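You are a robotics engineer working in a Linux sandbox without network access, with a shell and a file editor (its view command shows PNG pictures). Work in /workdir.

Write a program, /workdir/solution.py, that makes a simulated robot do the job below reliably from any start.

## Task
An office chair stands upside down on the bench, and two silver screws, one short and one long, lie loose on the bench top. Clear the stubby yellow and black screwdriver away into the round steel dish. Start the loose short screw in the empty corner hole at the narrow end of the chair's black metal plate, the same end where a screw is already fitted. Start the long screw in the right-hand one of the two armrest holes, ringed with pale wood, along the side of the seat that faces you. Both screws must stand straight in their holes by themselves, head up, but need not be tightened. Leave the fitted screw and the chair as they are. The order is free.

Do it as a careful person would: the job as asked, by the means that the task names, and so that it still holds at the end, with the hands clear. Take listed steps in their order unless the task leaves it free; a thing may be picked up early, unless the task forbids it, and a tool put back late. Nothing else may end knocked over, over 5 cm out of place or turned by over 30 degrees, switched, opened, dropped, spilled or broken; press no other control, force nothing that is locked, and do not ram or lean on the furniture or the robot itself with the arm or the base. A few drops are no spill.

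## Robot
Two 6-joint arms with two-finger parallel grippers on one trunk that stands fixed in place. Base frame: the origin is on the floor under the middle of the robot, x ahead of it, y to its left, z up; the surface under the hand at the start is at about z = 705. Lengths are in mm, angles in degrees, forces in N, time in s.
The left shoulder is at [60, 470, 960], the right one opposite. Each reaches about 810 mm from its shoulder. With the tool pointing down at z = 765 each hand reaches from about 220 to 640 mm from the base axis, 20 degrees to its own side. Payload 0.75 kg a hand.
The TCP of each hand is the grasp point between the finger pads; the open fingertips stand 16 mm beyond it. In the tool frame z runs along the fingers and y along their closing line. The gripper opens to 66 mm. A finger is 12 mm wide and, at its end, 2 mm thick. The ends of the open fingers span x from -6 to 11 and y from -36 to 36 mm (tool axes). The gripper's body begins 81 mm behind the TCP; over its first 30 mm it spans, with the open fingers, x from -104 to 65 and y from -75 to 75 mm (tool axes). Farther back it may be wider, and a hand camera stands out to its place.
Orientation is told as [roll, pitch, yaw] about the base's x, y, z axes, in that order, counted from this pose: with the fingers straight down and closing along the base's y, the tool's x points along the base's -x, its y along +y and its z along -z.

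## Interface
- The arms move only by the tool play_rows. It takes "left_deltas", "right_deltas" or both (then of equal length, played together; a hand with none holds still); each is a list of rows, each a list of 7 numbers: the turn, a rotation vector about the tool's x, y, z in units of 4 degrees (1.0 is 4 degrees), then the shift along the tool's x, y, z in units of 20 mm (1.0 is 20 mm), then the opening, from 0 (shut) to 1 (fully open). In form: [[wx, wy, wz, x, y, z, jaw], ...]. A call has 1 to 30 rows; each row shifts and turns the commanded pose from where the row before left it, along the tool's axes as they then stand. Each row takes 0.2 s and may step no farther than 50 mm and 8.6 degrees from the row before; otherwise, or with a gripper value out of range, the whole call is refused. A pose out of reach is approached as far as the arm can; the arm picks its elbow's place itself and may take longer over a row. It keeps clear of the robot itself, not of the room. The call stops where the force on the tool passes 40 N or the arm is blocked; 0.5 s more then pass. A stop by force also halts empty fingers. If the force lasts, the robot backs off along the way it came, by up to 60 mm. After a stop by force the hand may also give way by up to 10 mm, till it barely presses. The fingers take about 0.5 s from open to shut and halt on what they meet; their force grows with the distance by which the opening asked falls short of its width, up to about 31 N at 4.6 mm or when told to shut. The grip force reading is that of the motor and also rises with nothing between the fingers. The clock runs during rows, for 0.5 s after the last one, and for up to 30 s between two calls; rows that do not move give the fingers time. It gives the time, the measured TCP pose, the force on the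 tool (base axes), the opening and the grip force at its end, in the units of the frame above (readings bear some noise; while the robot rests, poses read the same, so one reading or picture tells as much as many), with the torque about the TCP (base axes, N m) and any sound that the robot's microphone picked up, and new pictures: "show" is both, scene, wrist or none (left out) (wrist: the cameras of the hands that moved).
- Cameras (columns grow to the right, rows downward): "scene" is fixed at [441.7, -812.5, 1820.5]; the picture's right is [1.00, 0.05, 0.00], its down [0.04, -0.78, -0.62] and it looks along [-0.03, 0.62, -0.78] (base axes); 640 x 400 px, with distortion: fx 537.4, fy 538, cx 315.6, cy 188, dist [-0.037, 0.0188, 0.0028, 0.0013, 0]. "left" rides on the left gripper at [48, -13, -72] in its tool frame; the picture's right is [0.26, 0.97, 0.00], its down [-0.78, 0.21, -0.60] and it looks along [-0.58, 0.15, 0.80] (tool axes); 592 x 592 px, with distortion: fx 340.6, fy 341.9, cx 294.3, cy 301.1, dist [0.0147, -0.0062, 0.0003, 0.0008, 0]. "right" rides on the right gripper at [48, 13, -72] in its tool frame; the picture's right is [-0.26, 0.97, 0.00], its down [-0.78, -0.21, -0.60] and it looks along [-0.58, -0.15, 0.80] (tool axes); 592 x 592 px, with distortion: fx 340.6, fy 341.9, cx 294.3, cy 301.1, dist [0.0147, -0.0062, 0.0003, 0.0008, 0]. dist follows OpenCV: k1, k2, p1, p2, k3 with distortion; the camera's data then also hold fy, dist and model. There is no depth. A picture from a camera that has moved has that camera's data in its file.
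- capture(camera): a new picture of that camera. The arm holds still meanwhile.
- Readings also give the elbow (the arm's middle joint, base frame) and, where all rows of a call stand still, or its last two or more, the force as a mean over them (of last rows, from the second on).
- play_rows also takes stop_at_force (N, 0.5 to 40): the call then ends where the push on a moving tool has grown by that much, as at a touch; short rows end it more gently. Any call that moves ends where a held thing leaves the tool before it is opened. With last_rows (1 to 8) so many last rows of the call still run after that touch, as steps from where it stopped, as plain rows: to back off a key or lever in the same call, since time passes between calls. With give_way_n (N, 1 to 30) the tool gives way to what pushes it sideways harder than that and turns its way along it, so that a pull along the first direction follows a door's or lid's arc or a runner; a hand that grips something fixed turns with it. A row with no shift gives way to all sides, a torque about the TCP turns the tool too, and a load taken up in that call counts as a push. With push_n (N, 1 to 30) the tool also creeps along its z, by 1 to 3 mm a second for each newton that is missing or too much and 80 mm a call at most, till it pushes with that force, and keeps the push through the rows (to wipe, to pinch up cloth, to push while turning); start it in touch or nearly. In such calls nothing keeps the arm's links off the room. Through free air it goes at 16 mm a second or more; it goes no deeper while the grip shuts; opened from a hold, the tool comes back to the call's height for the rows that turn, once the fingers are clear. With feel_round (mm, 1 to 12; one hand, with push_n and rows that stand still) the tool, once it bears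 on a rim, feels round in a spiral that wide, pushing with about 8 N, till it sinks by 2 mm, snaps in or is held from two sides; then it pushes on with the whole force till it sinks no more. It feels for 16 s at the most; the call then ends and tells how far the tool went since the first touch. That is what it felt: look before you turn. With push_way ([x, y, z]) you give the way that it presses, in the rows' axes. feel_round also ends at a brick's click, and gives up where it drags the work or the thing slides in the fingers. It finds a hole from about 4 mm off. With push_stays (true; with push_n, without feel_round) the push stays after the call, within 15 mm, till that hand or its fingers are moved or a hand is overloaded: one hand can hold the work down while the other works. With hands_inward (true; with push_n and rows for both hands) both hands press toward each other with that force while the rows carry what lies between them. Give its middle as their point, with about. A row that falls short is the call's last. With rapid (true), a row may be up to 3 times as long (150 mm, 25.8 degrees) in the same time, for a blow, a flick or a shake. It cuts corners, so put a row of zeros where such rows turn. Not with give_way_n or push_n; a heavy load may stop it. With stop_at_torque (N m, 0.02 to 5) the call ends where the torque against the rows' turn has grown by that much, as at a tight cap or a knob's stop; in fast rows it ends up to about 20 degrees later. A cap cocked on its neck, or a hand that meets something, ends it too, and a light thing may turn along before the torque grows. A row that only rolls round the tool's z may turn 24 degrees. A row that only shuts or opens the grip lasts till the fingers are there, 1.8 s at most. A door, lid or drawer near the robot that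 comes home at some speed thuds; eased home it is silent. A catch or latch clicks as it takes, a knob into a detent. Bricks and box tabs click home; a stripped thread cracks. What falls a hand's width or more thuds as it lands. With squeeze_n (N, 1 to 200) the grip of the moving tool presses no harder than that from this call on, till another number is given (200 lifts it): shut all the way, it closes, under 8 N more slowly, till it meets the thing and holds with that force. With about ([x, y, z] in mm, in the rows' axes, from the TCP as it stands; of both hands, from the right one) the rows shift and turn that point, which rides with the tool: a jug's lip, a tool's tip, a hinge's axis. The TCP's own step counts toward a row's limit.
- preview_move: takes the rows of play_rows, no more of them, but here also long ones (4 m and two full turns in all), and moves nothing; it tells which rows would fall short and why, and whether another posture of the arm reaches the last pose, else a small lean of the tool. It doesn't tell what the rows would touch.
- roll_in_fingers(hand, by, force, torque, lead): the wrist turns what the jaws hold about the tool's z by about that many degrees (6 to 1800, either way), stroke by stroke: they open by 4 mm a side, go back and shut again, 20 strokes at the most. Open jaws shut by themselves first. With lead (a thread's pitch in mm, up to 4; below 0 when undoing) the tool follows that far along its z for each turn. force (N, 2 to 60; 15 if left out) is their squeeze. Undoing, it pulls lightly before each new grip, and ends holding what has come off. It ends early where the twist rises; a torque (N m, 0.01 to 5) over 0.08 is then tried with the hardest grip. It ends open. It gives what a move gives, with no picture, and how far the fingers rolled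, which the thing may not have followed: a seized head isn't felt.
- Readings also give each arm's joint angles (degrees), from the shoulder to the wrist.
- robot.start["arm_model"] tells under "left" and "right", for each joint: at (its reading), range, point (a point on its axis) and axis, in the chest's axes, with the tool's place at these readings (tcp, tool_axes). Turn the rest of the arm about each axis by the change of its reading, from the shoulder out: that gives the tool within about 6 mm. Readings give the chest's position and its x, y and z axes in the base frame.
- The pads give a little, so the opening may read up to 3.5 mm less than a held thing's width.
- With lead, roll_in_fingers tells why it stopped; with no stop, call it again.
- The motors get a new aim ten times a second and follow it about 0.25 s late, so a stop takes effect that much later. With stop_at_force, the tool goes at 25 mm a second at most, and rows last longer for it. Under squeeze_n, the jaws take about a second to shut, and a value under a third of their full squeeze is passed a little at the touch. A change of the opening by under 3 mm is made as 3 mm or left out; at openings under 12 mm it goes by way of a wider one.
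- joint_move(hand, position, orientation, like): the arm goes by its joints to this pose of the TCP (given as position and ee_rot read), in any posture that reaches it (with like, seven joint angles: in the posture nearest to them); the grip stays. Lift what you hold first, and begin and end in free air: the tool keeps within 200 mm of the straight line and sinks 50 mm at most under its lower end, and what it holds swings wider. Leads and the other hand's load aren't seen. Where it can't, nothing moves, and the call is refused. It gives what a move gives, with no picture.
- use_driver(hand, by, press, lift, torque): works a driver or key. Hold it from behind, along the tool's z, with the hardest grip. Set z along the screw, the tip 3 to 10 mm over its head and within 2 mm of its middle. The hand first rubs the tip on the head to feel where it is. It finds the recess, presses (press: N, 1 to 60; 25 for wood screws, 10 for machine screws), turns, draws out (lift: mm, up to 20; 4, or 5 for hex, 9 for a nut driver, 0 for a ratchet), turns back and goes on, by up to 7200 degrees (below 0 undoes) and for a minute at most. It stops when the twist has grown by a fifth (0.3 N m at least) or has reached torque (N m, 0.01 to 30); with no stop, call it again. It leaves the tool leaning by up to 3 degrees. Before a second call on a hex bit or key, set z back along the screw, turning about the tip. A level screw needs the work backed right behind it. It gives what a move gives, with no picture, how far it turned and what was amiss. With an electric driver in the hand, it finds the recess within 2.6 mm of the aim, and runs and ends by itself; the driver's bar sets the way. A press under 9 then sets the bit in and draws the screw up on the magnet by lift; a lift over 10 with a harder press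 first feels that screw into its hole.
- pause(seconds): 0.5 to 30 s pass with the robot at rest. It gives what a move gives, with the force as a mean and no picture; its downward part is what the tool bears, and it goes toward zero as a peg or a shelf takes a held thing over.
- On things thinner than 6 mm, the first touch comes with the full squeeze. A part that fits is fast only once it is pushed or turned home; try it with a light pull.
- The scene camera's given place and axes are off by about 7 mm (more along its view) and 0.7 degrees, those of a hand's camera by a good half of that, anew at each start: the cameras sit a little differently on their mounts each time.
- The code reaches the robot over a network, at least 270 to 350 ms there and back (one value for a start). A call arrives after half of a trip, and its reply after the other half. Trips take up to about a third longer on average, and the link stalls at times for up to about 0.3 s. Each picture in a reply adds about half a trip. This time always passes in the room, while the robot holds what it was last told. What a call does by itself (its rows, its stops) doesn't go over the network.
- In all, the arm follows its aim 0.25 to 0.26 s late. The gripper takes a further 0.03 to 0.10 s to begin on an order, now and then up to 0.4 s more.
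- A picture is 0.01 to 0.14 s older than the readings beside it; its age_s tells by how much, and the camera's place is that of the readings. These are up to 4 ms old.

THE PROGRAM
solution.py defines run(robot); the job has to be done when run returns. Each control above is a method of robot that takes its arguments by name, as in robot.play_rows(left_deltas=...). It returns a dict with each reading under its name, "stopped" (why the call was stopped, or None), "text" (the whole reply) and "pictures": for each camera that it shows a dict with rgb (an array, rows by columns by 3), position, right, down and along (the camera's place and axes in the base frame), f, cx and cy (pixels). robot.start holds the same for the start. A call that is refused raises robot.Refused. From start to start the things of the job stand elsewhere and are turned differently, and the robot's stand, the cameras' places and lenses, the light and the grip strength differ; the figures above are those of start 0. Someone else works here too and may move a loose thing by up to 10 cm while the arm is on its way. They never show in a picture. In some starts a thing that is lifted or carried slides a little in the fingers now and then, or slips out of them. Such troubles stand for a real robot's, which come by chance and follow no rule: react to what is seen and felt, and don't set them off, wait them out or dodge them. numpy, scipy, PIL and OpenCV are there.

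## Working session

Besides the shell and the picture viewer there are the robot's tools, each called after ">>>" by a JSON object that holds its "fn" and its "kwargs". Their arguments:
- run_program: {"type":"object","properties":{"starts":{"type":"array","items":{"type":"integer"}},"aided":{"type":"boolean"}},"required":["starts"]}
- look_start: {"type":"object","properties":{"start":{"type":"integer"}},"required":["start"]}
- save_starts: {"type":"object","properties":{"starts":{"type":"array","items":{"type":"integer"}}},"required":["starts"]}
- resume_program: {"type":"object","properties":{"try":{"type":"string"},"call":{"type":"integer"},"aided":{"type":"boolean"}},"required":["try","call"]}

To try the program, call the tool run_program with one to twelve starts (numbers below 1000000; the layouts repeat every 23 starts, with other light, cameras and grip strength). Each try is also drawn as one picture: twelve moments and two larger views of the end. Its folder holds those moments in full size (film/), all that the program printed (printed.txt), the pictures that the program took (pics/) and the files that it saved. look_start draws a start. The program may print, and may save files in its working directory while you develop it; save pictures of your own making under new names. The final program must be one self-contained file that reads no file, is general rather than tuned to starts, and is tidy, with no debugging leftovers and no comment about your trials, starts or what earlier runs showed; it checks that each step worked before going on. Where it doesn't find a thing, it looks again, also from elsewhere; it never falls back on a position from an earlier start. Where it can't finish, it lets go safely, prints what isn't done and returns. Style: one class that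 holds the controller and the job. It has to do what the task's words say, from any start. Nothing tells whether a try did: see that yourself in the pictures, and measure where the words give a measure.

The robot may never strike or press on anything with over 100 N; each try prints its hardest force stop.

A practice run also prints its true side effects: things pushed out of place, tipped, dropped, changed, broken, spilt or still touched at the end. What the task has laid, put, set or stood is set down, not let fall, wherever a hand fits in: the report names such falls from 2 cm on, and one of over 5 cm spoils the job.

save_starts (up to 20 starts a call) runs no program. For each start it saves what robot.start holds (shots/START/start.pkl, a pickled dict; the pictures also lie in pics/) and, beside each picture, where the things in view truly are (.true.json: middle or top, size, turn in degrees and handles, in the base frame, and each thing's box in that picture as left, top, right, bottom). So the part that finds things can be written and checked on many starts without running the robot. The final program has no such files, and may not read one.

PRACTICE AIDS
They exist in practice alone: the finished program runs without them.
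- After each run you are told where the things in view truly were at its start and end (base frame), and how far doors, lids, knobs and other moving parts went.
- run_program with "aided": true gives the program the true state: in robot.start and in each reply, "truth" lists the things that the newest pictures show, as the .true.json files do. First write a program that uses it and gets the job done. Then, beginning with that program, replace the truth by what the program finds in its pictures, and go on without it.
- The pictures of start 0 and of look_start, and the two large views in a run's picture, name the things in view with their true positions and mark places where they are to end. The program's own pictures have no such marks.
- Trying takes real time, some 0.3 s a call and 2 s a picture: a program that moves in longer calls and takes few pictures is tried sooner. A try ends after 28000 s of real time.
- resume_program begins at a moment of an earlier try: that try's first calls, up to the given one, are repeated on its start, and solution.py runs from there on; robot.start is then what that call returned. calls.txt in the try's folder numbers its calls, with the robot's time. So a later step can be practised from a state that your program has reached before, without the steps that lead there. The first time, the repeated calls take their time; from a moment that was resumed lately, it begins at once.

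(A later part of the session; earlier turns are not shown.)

View /workdir/m.png

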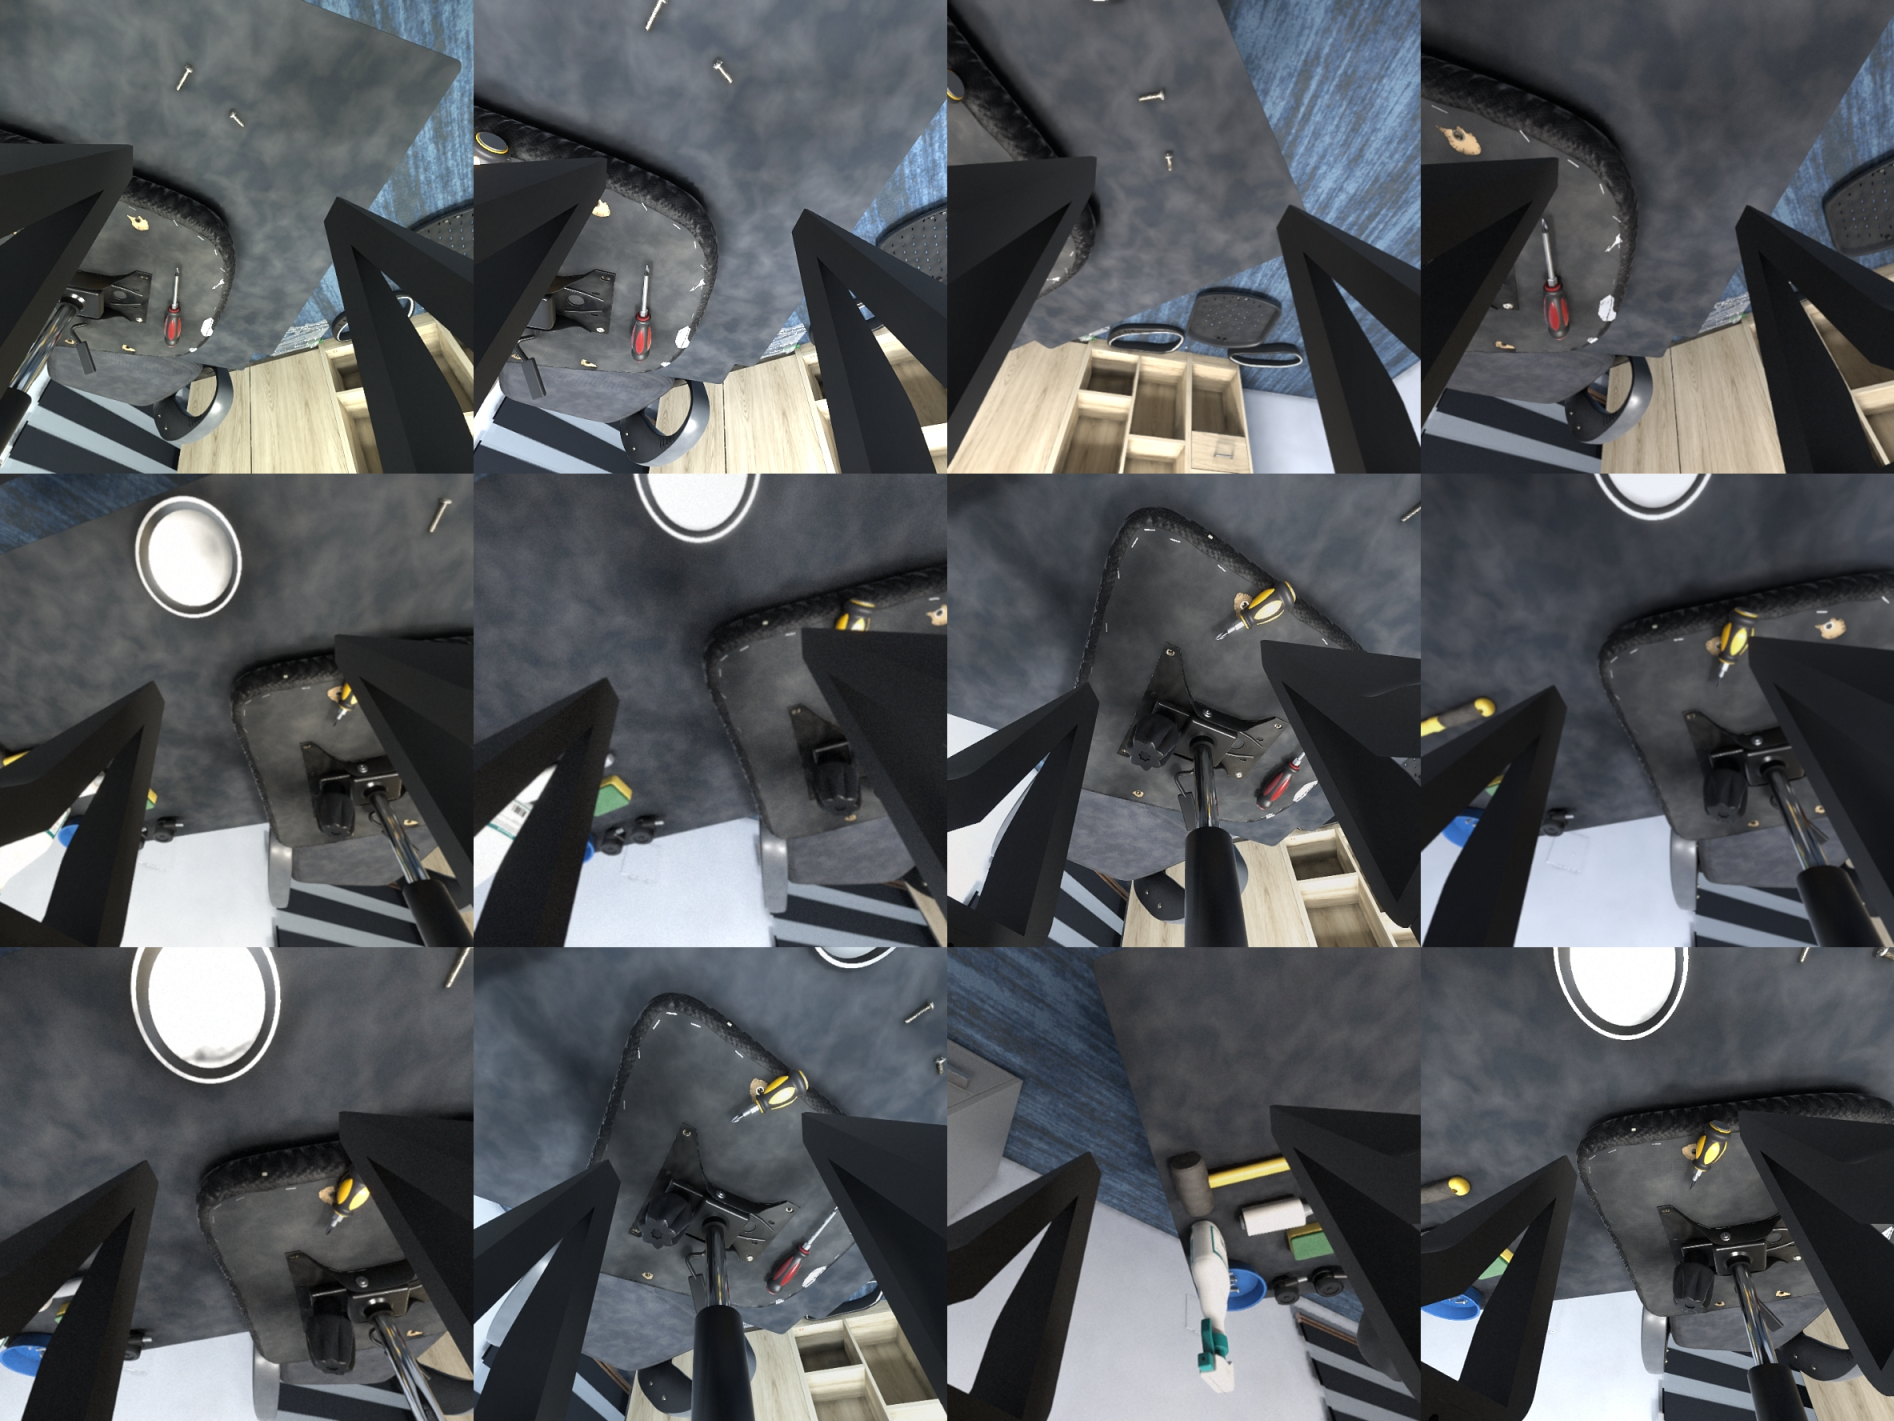

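```bash
cd /workdir && ls && cat core.py && cat dv.py && cat solution.py
```

```text
__pycache__
core.py
crop.py
dev
dv.py
lib.py
m.png
m2.png
m_left.png
m_right.png
m_scene.png
mont.py
pics
plot.py
runs
shots
solution.py
start0
tab.py
import numpy as np, cv2, pickle
from scipy.spatial.transform import Rotation
DOWN=np.diag([-1.,1.,-1.]); UP=np.array([0,0,1.]); JOINTS=[0,1,3,4,5,6]
def unit(v): v=np.asarray(v,float); return v/np.linalg.norm(v,axis=-1,keepdims=True)
def rot(v): return Rotation.from_rotvec(np.radians(v)).as_matrix()
def rotvec(R): return np.degrees(Rotation.from_matrix(R).as_rotvec())
def rz(a):
    c,s=np.cos(np.radians(a)),np.sin(np.radians(a)); return np.array([[c,-s,0],[s,c,0],[0,0,1]])
def ry(a):
    c,s=np.cos(np.radians(a)),np.sin(np.radians(a)); return np.array([[c,0,s],[0,1,0],[-s,0,c]])
def wrap(a): return (np.asarray(a)+180)%360-180
def bearing(v): return np.degrees(np.arctan2(v[1],v[0]))
def leaning(az,tilt,roll=0): return rz(az)@ry(180-tilt)@rz(roll)
class Core:
    def __init__(s,robot,start=None):
        s.robot=robot; s.now=robot.start; st=start or robot.start
        s.arm={}; s.off={}; s.q={}; s.lead={}; s.jaw={}
        for h,side in (('left',1),('right',-1)):
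            m=st['arm_model'][h]; P=np.array(m['point']); up=P[3]-P[1]
            s.arm[h]=dict(side=side,base=np.array(st['chest position'])+P[1],upper=np.linalg.norm(up),fore=np.linalg.norm(P[5]-P[3]),hand=np.linalg.norm(m['tcp']-P[5]),
                bend=np.degrees(np.arccos(up[2]/np.linalg.norm(up)))*np.sign(np.hypot(*up[:2]))-m['at'][1],range=np.array(m['range'])[JOINTS])
            s.off[h]=np.zeros(6); s.lead[h]=np.array([0,-.5,0,0,0,0.]); s.jaw[h]=min(1,s.now[h+'_width']/66)
        s.read(s.now)
    def chain(s,h,q):
        a=s.arm[h]; k=-a['side']; A=rz(k*q[0]); elbow=a['base']+A@ry(q[1]+a['bend'])[:,2]*a['upper']
        F=A@ry(q[1]+q[2]); wrist=elbow+F[:,2]*a['fore']; G=F@rz(k*q[3]); R=G@ry(q[4])@rz(k*q[5])
        return wrist+R[:,2]*a['hand'],R,np.array([a['base'],a['base'],elbow,wrist,wrist,wrist]),np.array([k*UP,A[:,1],A[:,1],k*F[:,2],G[:,1],k*R[:,2]])
    def fk(s,h,q): return s.chain(h,q)[:2]
    def jac(s,h,q,point):
        _,_,P,A=s.chain(h,q); return np.vstack([np.cross(A,point-P).T*np.pi/180,A.T])
    def ik(s,h,p,R,near=None):
        a=s.arm[h]; k=-a['side']; w=p-R[:,2]*a['hand']-a['base']; d=np.linalg.norm(w); u,f=a['upper'],a['fore']
        if d>=u+f-1e-6: return None
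        q1=k*bearing(w); e=np.degrees(np.arccos((d*d-u*u-f*f)/(2*u*f)))
        t=np.degrees(np.arccos(w[2]/d)-np.arccos((d*d+u*u-f*f)/(2*u*d))); M=(rz(k*q1)@ry(t+e)).T@R
        q6=np.degrees(np.arccos(np.clip(M[2,2],-1,1))); q5=bearing(M[:,2]); q7=bearing([-M[2,0],M[2,1]])
        Q=np.array([[q1,t-a['bend'],e+a['bend'],wrap(k*q5+n),g*q6,wrap(k*q7+n)] for g,n in ((1,0),(-1,180))])
        return Q[0] if near is None else Q[np.abs(Q-near)[:,3:5].sum(1).argmin()]
    def read(s,r):
        s.now=r
        for h in s.arm:
            R=Rotation.from_euler('xyz',r[h+'_ee_rot'],degrees=True).as_matrix()@DOWN; q=np.array(r[h+'_joint angles'])[JOINTS]
            f=s.ik(h,np.array(r[h+'_position']),R,q); s.q[h]=f if f is not None and np.abs(f-q).max()<.5 else q
    def pose(s,h): return s.fk(h,s.q[h]+s.off[h])
    def play(s,h,q):
        reach=np.linalg.norm((s.chain(h,q)[2][3]-s.arm[h]['base'])[:2])
        return np.array([-.15,-1.3-reach/700,-.5,-.1,-.3,-.1]),np.array([.15,.5,.4,.1,.2,.1])
    def follow(s,h,path,jaw=None,hold=1,anchor=True,still=.03,**kw):
        if jaw is not None: s.jaw[h]=jaw
        q0=q=s.q[h]; lead=s.lead[h]; aim=q+lead; aims=[]
        for t in path:
            t=t-s.off[h]; lo,hi=s.play(h,t); d=t-q
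            lead=np.where(d>still,np.maximum(hi,lead) if not anchor else hi,np.where(d<-still,np.minimum(lo,lead) if not anchor else lo,lead)); aims.append(t+lead); q=t
        rows=[]; p0,R0=s.fk(h,aim)
        for a in aims:
            p,R=s.fk(h,a); w=rotvec(R0.T@R); n=int(max(np.linalg.norm(p-p0)/48,np.linalg.norm(w)/8.4))+1
            for i in range(n): rows.append([*map(float,w/n/4),*map(float,(R0@rot(w*i/n)).T@(p-p0)/n/20),s.jaw[h]])
            p0,R0=p,R
        rows+=[[0]*6+[s.jaw[h]]]*hold; show=kw.pop('show',None)
        for i in range(0,len(rows),30):
            if show and i+30>=len(rows): kw['show']=show
            s.read(s.robot.play_rows(**{h+'_deltas':rows[i:i+30]},**kw))
            if 'out of reach' in s.now['text']: print('SHORT',s.now['text'][s.now['text'].find('out of reach')+50:].split(chr(10))[0])
            if s.now['stopped']: print('STOP',s.now['stopped']); s.lead[h]=np.zeros(6); return False
        lo,hi=s.play(h,s.q[h]); got=aims[-1]-s.q[h]
        if not anchor: s.lead[h]=got
        elif len(path)>1 or np.abs(q-q0).max()>3: s.lead[h]=np.where(np.abs(s.q[h]-q0)>.2,lead,np.clip(got,lo,hi))
        else: s.lead[h]=np.where(np.abs(s.q[h]-q0)>.15,np.where(s.q[h]>q0,hi,lo),np.clip(got,lo,hi))
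        return True
    def line(s,h,p,R,step=25,turn=6,**kw):
        p0,R0=s.pose(h); p=np.asarray(p,float); w=rotvec(R0.T@R); n=int(max(np.linalg.norm(p-p0)/step,np.linalg.norm(w)/turn))+1
        q=s.q[h]+s.off[h]; path=[]
        for t in np.arange(1,n+1)/n:
            q=s.ik(h,p0+(p-p0)*t,R0@rot(w*t),q); path.append(q)
        return s.follow(h,path,**kw)
    def swing(s,h,q,**kw):
        q0=s.q[h]+s.off[h]; n=int(np.max(np.abs(q-q0)/[3,3,4,7,7,8]))+1
        return s.follow(h,[q0+(q-q0)*t for t in np.arange(1,n+1)/n],**kw)
    def nudge(s,h,g,target,R,soft=.4,**kw):
        "small step that brings tool point g to target without reversing the shoulder"
        q=s.q[h]+s.off[h]; p0,R0=s.fk(h,q); x=p0+R0@g; W=np.array([1,1,1,soft,soft,soft])
        J=s.jac(h,q,x)*W[:,None]; e=np.r_[target-x,rotvec(R@R0.T)]*W
        def solve(free):
            d=np.zeros(6); A=J[:,free]; d[free]=np.linalg.solve(A.T@A+.03*np.eye(len(free)),A.T@e); return d
        d=solve([0,1,2,3,4,5])
        if d[1]<0 and s.lead[h][1]>0: d=solve([0,2,3,4,5])
        return s.follow(h,[q+d],**kw)
    def grip(s,h,jaw,**kw):
        s.jaw[h]=jaw; s.read(s.robot.play_rows(**{h+'_deltas':[[0]*6+[jaw]]},**kw)); return s.now[h+'_width']
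    def shift(s,h,d,**kw):
        aim=s.q[h]+s.lead[h]; p,R=s.fk(h,aim); Rt=s.pose(h)[1]; v=Rt.T@d
        s.read(s.robot.play_rows(**{h+'_deltas':[[0,0,0,*map(float,v/20),s.jaw[h]]]+[[0]*6+[s.jaw[h]]]*kw.pop('hold',0)},**kw))
        if 'out of reach' in s.now['text']: print('SHORT')
        if s.now['stopped']: print('STOP',s.now['stopped']); s.lead[h]=np.zeros(6); return False
        s.lead[h]=s.ik(h,p+R@v,R,aim)-s.q[h]; return True
import sys,os
from core import *
np.set_printoptions(suppress=True,linewidth=200,precision=1)
OFF23={'left':[0.54,-0.39,0.45,-0.03,-2.72,1.47],'right':[-0.7,0.03,0.07,0.5,0.16,0.43]};G23=np.array([-4.26,1.78,1.11,-0.15,0.01,0.42,0.39])
def A(p):
    p=np.array(p,float); x=p-[450,0,750]; return p-(G23[:3]+np.cross(np.radians(G23[3:6]),x)+G23[6]*x/100)
class Dev(Core):
    def __init__(s,robot,state=None):
        super().__init__(robot,robot.start if 'arm_model' in robot.start else pickle.load(open('/workdir/shots/23/start.pkl','rb')))
        s.off={h:np.array(v) for h,v in OFF23.items()}; s.n=0
        if state: s.lead,s.jaw=pickle.load(open(state,'rb'))
    def save(s,name='state.pkl'): pickle.dump((s.lead,s.jaw),open(name,'wb'))
    def fine(s,h,g,t,R,tol=.7,tries=5):
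        g=np.array(g,float)
        for i in range(tries):
            p,Rn=s.pose(h); e=p+Rn@g-t
            if np.linalg.norm(e)<tol: break
            s.nudge(h,g,t,R)
        s.rep(h,g,t,R,f'fine{i}')
    def rep(s,h,g,t,R,tag=''):
        p,Rn=s.pose(h); print(h[0],tag,s.now['clock'],'err',p+Rn@g-t,rotvec(Rn@R.T),'w',s.now[h+'_width'],'q',s.q[h].round().astype(int))
    def tell(s,cam,name,what):
        r=s.robot.capture(camera=cam); cv2.imwrite(name+'.png',r['pictures'][cam]['rgb'][...,::-1]); pickle.dump((r['pictures'][cam],s.q,s.now['text']),open(name+'.pkl','wb'))
        T=[t for t in r['truth'] if t['name']==what and t['centre'][0]<745]
        print('   ',name,[(t['centre'],t['tilt'],t['yaw']) for t in T]); return T[0] if T else None
    def to(s,h,p,R,**kw): return s.swing(h,s.ik(h,np.array(p,float),R,s.q[h]),**kw)
def aimed(az,tilt,close):
    z=leaning(az,tilt)[:,2]; a=rz(close-90)[:,0]; y=unit(np.cross(z,a)); y*=np.sign(y@rz(close)[:,0]); return np.c_[np.cross(y,z),y,z]
import sys; sys.path.insert(0,'/workdir')
from dv import *
def run(robot):
    c=Dev(robot,'/workdir/runs/021_start23/state.pkl'); h='left'; N='long screw'
    c.tell(h,'a',N)
    for j in (.3,): c.grip(h,j); print(c.now['left_width']); c.tell(h,'b',N)
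    for k in range(3): robot.pause(seconds=2); c.tell(h,f'c{k}',N)
    c.grip(h,.6); p,R=c.pose(h); c.line(h,p-R[:,2]*30,R,step=8); c.tell(h,'d',N); robot.pause(seconds=30); c.tell(h,'e',N)
```

```bash
cd /workdir && ls dev runs shots/0 shots/0/pics && cat dev/sfm1.py && cat shots/0/pics/*scene*.true.json | head -150
```

```text
dev:
dyn.py
int.py
lag.py
map.pkl
sfm1.pkl
sfm1.py
sfm2.pkl
sfm2.py
sfm3.py
sfm4.pkl
sfm4.py
sfm5.py
sfm6.py
stair.py
stair2.py

runs:
003_start0
004_start0
005_start0
005_start23
005_start46
006_start23
007_start23
008_start23
009_start23
010_start23
011_start23
012_start23
013_start23
014_start23
015_start23
016_start23
017_start23
018_start23
019_start23
020_start23
021_start23
022_start23
023_start23
024_start23
025_start23
026_start23

shots/0:
pics
start.pkl

shots/0/pics:
000_left.json
000_left.png
000_left.true.json
000_right.json
000_right.png
000_right.true.json
000_scene.json
000_scene.png
000_scene.true.json
import sys,pickle,cv2,numpy as np
sys.path.insert(0,'/workdir')
from lib import *
def K_of(p): return np.array([[p['f'],0,p['cx']],[0,p['fy'],p['cy']],[0,0,1.]])
def fmask(h):
    m=np.full((592,592),255,np.uint8)
    a=np.array([[0,160],[200,165],[200,250],[0,592]]); b=np.array([[385,270],[415,225],[592,330],[592,592],[440,592]])
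    for P in (a,b):
        if h=='right': P=np.c_[591-P[:,0],P[:,1]]
        cv2.fillPoly(m,[P.astype(np.int32)],0)
    return m
sift=cv2.SIFT_create(1500,contrastThreshold=0.015)
def feats(pic,h):
    g=cv2.cvtColor(pic['rgb'],cv2.COLOR_RGB2GRAY); g=cv2.GaussianBlur(g,(0,0),0.8)
    g=cv2.createCLAHE(3,(4,4)).apply(g)
    k,d=sift.detectAndCompute(g,fmask(h))
    uv=np.array([x.pt for x in k],float)
    xy=cv2.undistortPoints(uv[:,None],K_of(pic),np.array(pic['dist']))[:,0]
    d=np.sqrt(d/d.sum(1,keepdims=True)).astype(np.float32)
    return xy,d
def camR(p):
    M=np.c_[p['right'],p['down'],p['along']]; u,_,v=np.linalg.svd(M); return u@v
def match(a,b):
    S=a@b.T; j=S.argmax(1); i=np.arange(len(a)); best=S[i,j]; mut=S.argmax(0)[j]==i
    S[i,j]=-1; sec=S.max(1)
    ok=mut&(np.sqrt(np.maximum(2-2*best,0))<0.8*np.sqrt(np.maximum(2-2*sec,0)))
    return i[ok],j[ok]
if __name__=='__main__':
    V=[]
    for s in (0,23,46):
        log,st=pickle.load(open(f'runs/005_start{s}/log.pkl','rb'))
        for i,l in enumerate(log):
            xy,d=feats(l['pic'],l['h']); V.append(dict(s=s,i=i,h=l['h'],xy=xy,d=d,R=camR(l['pic']),c=np.array(l['pic']['position']),q=l['q'],pose=l['pose']))
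    print(np.mean([len(v['xy']) for v in V]))
    M=[]
    for a in range(len(V)):
        for b in range(a):
            A,B=V[a],V[b]
            if A['R'][:,2]@B['R'][:,2]<0.6 or np.linalg.norm(A['c']-B['c'])>260: continue
            i,j=match(A['d'],B['d'])
            if len(i)<12: continue
            E,m=cv2.findEssentialMat(A['xy'][i],B['xy'][j],np.eye(3),cv2.RANSAC,0.999,1.2/340)
            if m is None or m.sum()<12: continue
            m=m[:,0]>0; M.append((a,b,i[m],j[m]))
    print(len(M),sum(len(m[2]) for m in M))
    pickle.dump((V,M),open('dev/sfm1.pkl','wb'))
{"time_s": 0.0, "things": [{"name": "stubby screwdriver", "centre": [515.0, -56.0, 801.0], "size": [31.0, 31.0, 98.0], "yaw": -17.0, "tilt": 90, "foot_top_z": [785.0, 816.0], "box": [338, 191, 377, 213]}, {"name": "screw dish", "centre": [298.0, -227.0, 718.0], "size": [138.0, 138.0, 26.0], "yaw": 56.0, "tilt": 0, "foot_top_z": [705.0, 731.0], "box": [232, 255, 292, 310]}, {"name": "short screw", "centre": [364.0, 169.0, 710.0], "size": [13.0, 13.0, 26.0], "yaw": 0.0, "tilt": 81, "foot_top_z": [700.0, 720.0], "box": [297, 154, 303, 161]}, {"name": "near left plate hole", "top": [641.0, 80.0, 780.0], "size": [7.0, 7.0], "yaw": -102.0}, {"name": "long screw", "centre": [335.0, 86.0, 710.0], "size": [13.0, 13.0, 34.0], "yaw": -90.0, "tilt": 84, "foot_top_z": [700.0, 720.0], "box": [282, 176, 294, 184]}, {"name": "near right armrest hole", "top": [510.0, -65.0, 780.0], "size": [7.0, 7.0], "yaw": -102.0}, {"name": "castor", "centre": [399.0, -2.0, 1167.0], "size": [54.0, 46.0, 81.0], "yaw": -102.0, "tilt": 0, "foot_top_z": [1126.0, 1207.0], "box": [292, 43, 323, 75]}, {"name": "castor socket", "centre": [567.0, -296.0, 1135.0], "moves": "turns", "axis": [0.0, 0.0, 1.0], "pivot": [567.0, -296.0, 1146.0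], "now": 0.0, "shut_open": [0.0, 360.0], "box": [401, 192, 413, 201]}, {"name": "castor", "centre": [645.0, 251.0, 1167.0], "size": [54.0, 46.0, 81.0], "yaw": -102.0, "tilt": 0, "foot_top_z": [1126.0, 1207.0], "box": [415, -25, 441, 3]}, {"name": "gas lift", "centre": [700.0, -27.0, 1061.0], "moves": "slides", "axis": [0.0, 0.0, 1.0], "now": -0.0, "shut_open": [-100.0, 0.0], "box": [447, 73, 481, 155]}, {"name": "five-star base", "centre": [700.0, -27.0, 1120.0], "moves": "turns", "axis": [0.0, 0.0, 1.0], "pivot": [700.0, -27.0, 1086.0], "now": -0.0, "shut_open": [0.0, 360.0], "box": [303, -1, 629, 213]}, {"name": "tension knob", "centre": [700.0, -101.0, 852.0], "handles": [[700.0, -104.0, 864.0]], "moves": "turns", "axis": [0.0, 0.23, -0.97], "pivot": [700.0, -91.0, 807.0], "now": 360.0, "shut_open": [0.0, 1440.0], "box": [428, 193, 459, 225]}]}
```

```bash
cd /workdir && cat mont.py crop.py plot.py && ls runs/016_start23 runs/021_start23 runs/009_start23 runs/005_start23 && python3 mont.py 3 1 start0/pics/000_scene.png start0/pics/000_left.png start0/pics/000_right.png
```

```text
import sys,cv2,numpy as np
def mont(files,out,cols=3,size=None):
    ims=[cv2.imread(f) if isinstance(f,str) else f for f in files]
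    H=max(i.shape[0] for i in ims);W=max(i.shape[1] for i in ims)
    ims=[cv2.copyMakeBorder(i,0,H-i.shape[0],0,W-i.shape[1],cv2.BORDER_CONSTANT) for i in ims]
    while len(ims)%cols: ims.append(ims[0]*0)
    m=np.vstack([np.hstack(ims[i:i+cols]) for i in range(0,len(ims),cols)])
    if size: m=cv2.resize(m,None,fx=size,fy=size,interpolation=cv2.INTER_AREA if size<1 else cv2.INTER_CUBIC)
    cv2.imwrite(out,m)
if __name__=='__main__':
    mont(sys.argv[3:],'/workdir/m.png',int(sys.argv[1]),float(sys.argv[2]))
import sys,cv2,numpy as np
x0,y0,x1,y1,sc,cols=map(float,sys.argv[1:7]); ims=[]
for f in sys.argv[7:]:
    im=cv2.resize(cv2.imread(f)[int(y0):int(y1),int(x0):int(x1)],None,fx=sc,fy=sc,interpolation=cv2.INTER_CUBIC); cv2.putText(im,f.split('/')[-1][:-4],(3,14),0,.5,(0,255,0)); ims.append(im)
cols=int(cols)
while len(ims)%cols: ims.append(ims[0]*0)
cv2.imwrite('/workdir/m.png',np.vstack([np.hstack(ims[i:i+cols]) for i in range(0,len(ims),cols)]))
import numpy as np,cv2
def sc(x,y,c=None,w=600,h=180,title='',line=False):
    x=np.asarray(x,float);y=np.asarray(y,float); im=np.full((h,w,3),255,np.uint8)
    x0,x1,y0,y1=x.min(),x.max()+1e-9,y.min(),y.max()+1e-9
    X=(35+(x-x0)/(x1-x0)*(w-45)).astype(int);Y=(h-15-(y-y0)/(y1-y0)*(h-30)).astype(int)
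    if y0<0<y1: yy=int(h-15+y0/(y1-y0)*(h-30)); cv2.line(im,(35,yy),(w,yy),(200,200,200))
    if x0<0<x1: xx=int(35-x0/(x1-x0)*(w-45)); cv2.line(im,(xx,0),(xx,h),(200,200,200))
    if line: cv2.polylines(im,[np.c_[X,Y].astype(np.int32)],False,(180,180,180))
    for i in range(len(x)): cv2.circle(im,(int(X[i]),int(Y[i])),2,(0,0,0) if c is None else c[i],-1)
    for t,p in ((f'{y1:.2f}',(0,18)),(f'{y0:.2f}',(0,h-15)),(f'{x0:.1f}',(30,h-3)),(f'{x1:.1f}',(w-40,h-3)),(title,(w//2,10))): cv2.putText(im,t,p,0,.35,(0,0,0))
    cv2.rectangle(im,(0,0),(w-1,h-1),(0,0,0)); return im
runs/005_start23:
calls.txt
film
film.png
log.pkl
pics
printed.txt
solution.py

runs/009_start23:
c808.pkl
c808.png
c810.pkl
c810.png
c812.pkl
c812.png
c814.pkl
c814.png
c815.5.pkl
c815.5.png
c817.pkl
c817.png
c818.5.pkl
c818.5.png
c820.pkl
c820.png
c821.5.pkl
c821.5.png
c823.pkl
c823.png
c825.pkl
c825.png
calls.txt
d1.pkl
d1.png
d2.pkl
d2.png
d3.pkl
d3.png
film
film.png
pics
printed.txt
solution.py

runs/016_start23:
a.pkl
a.png
b.pkl
b.png
c.pkl
c.png
c2.pkl
c2.png
calls.txt
d.pkl
d.png
d2.pkl
d2.png
e.pkl
e.png
e2.pkl
e2.png
e3.pkl
e3.png
f.pkl
f.png
film
film.png
g.pkl
g.png
pics
printed.txt
solution.py
state.pkl

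runs/021_start23:
calls.txt
film
film.png
p10.pkl
p10.png
p11.pkl
p11.png
p12.pkl
p12.png
p13.pkl
p13.png
p14.pkl
p14.png
p15.pkl
p15.png
p16.pkl
p16.png
p17.pkl
p17.png
p18.pkl
p18.png
p19.pkl
p19.png
p20.pkl
p20.png
p21.pkl
p21.png
p22.pkl
p22.png
p23.pkl
p23.png
p6.pkl
p6.png
p7.pkl
p7.png
p8.pkl
p8.png
p9.pkl
p9.png
pics
printed.txt
r.pkl
r.png
solution.py
state.pkl
state2.pkl
t-30.pkl
t-30.png
t-40.pkl
t-40.png
t-50.pkl
t-50.png
t-60.pkl
t-60.png
t-70.pkl
t-70.png
t-80.pkl
t-80.png
```

View /workdir/m.png

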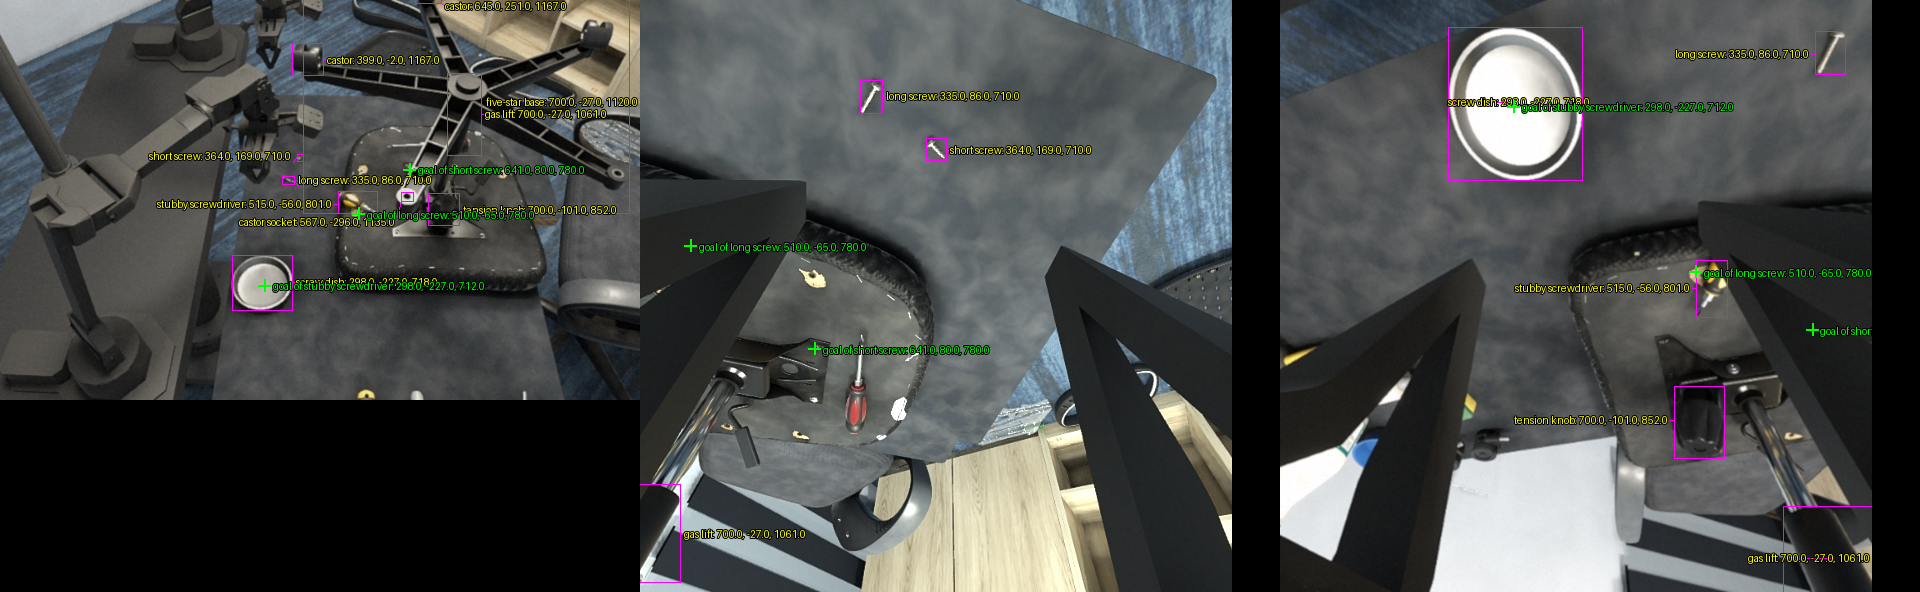

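```bash
cd /workdir && python3 mont.py 3 1 runs/016_start23/{a,b,c,d2,e3,g}.png && cp m.png m2.png && python3 mont.py 3 1 runs/021_start23/{p6,p12}.png runs/009_start23/{c825,c815.5,d3}.png runs/022_start23/a.png
```

```text
(no output)
```

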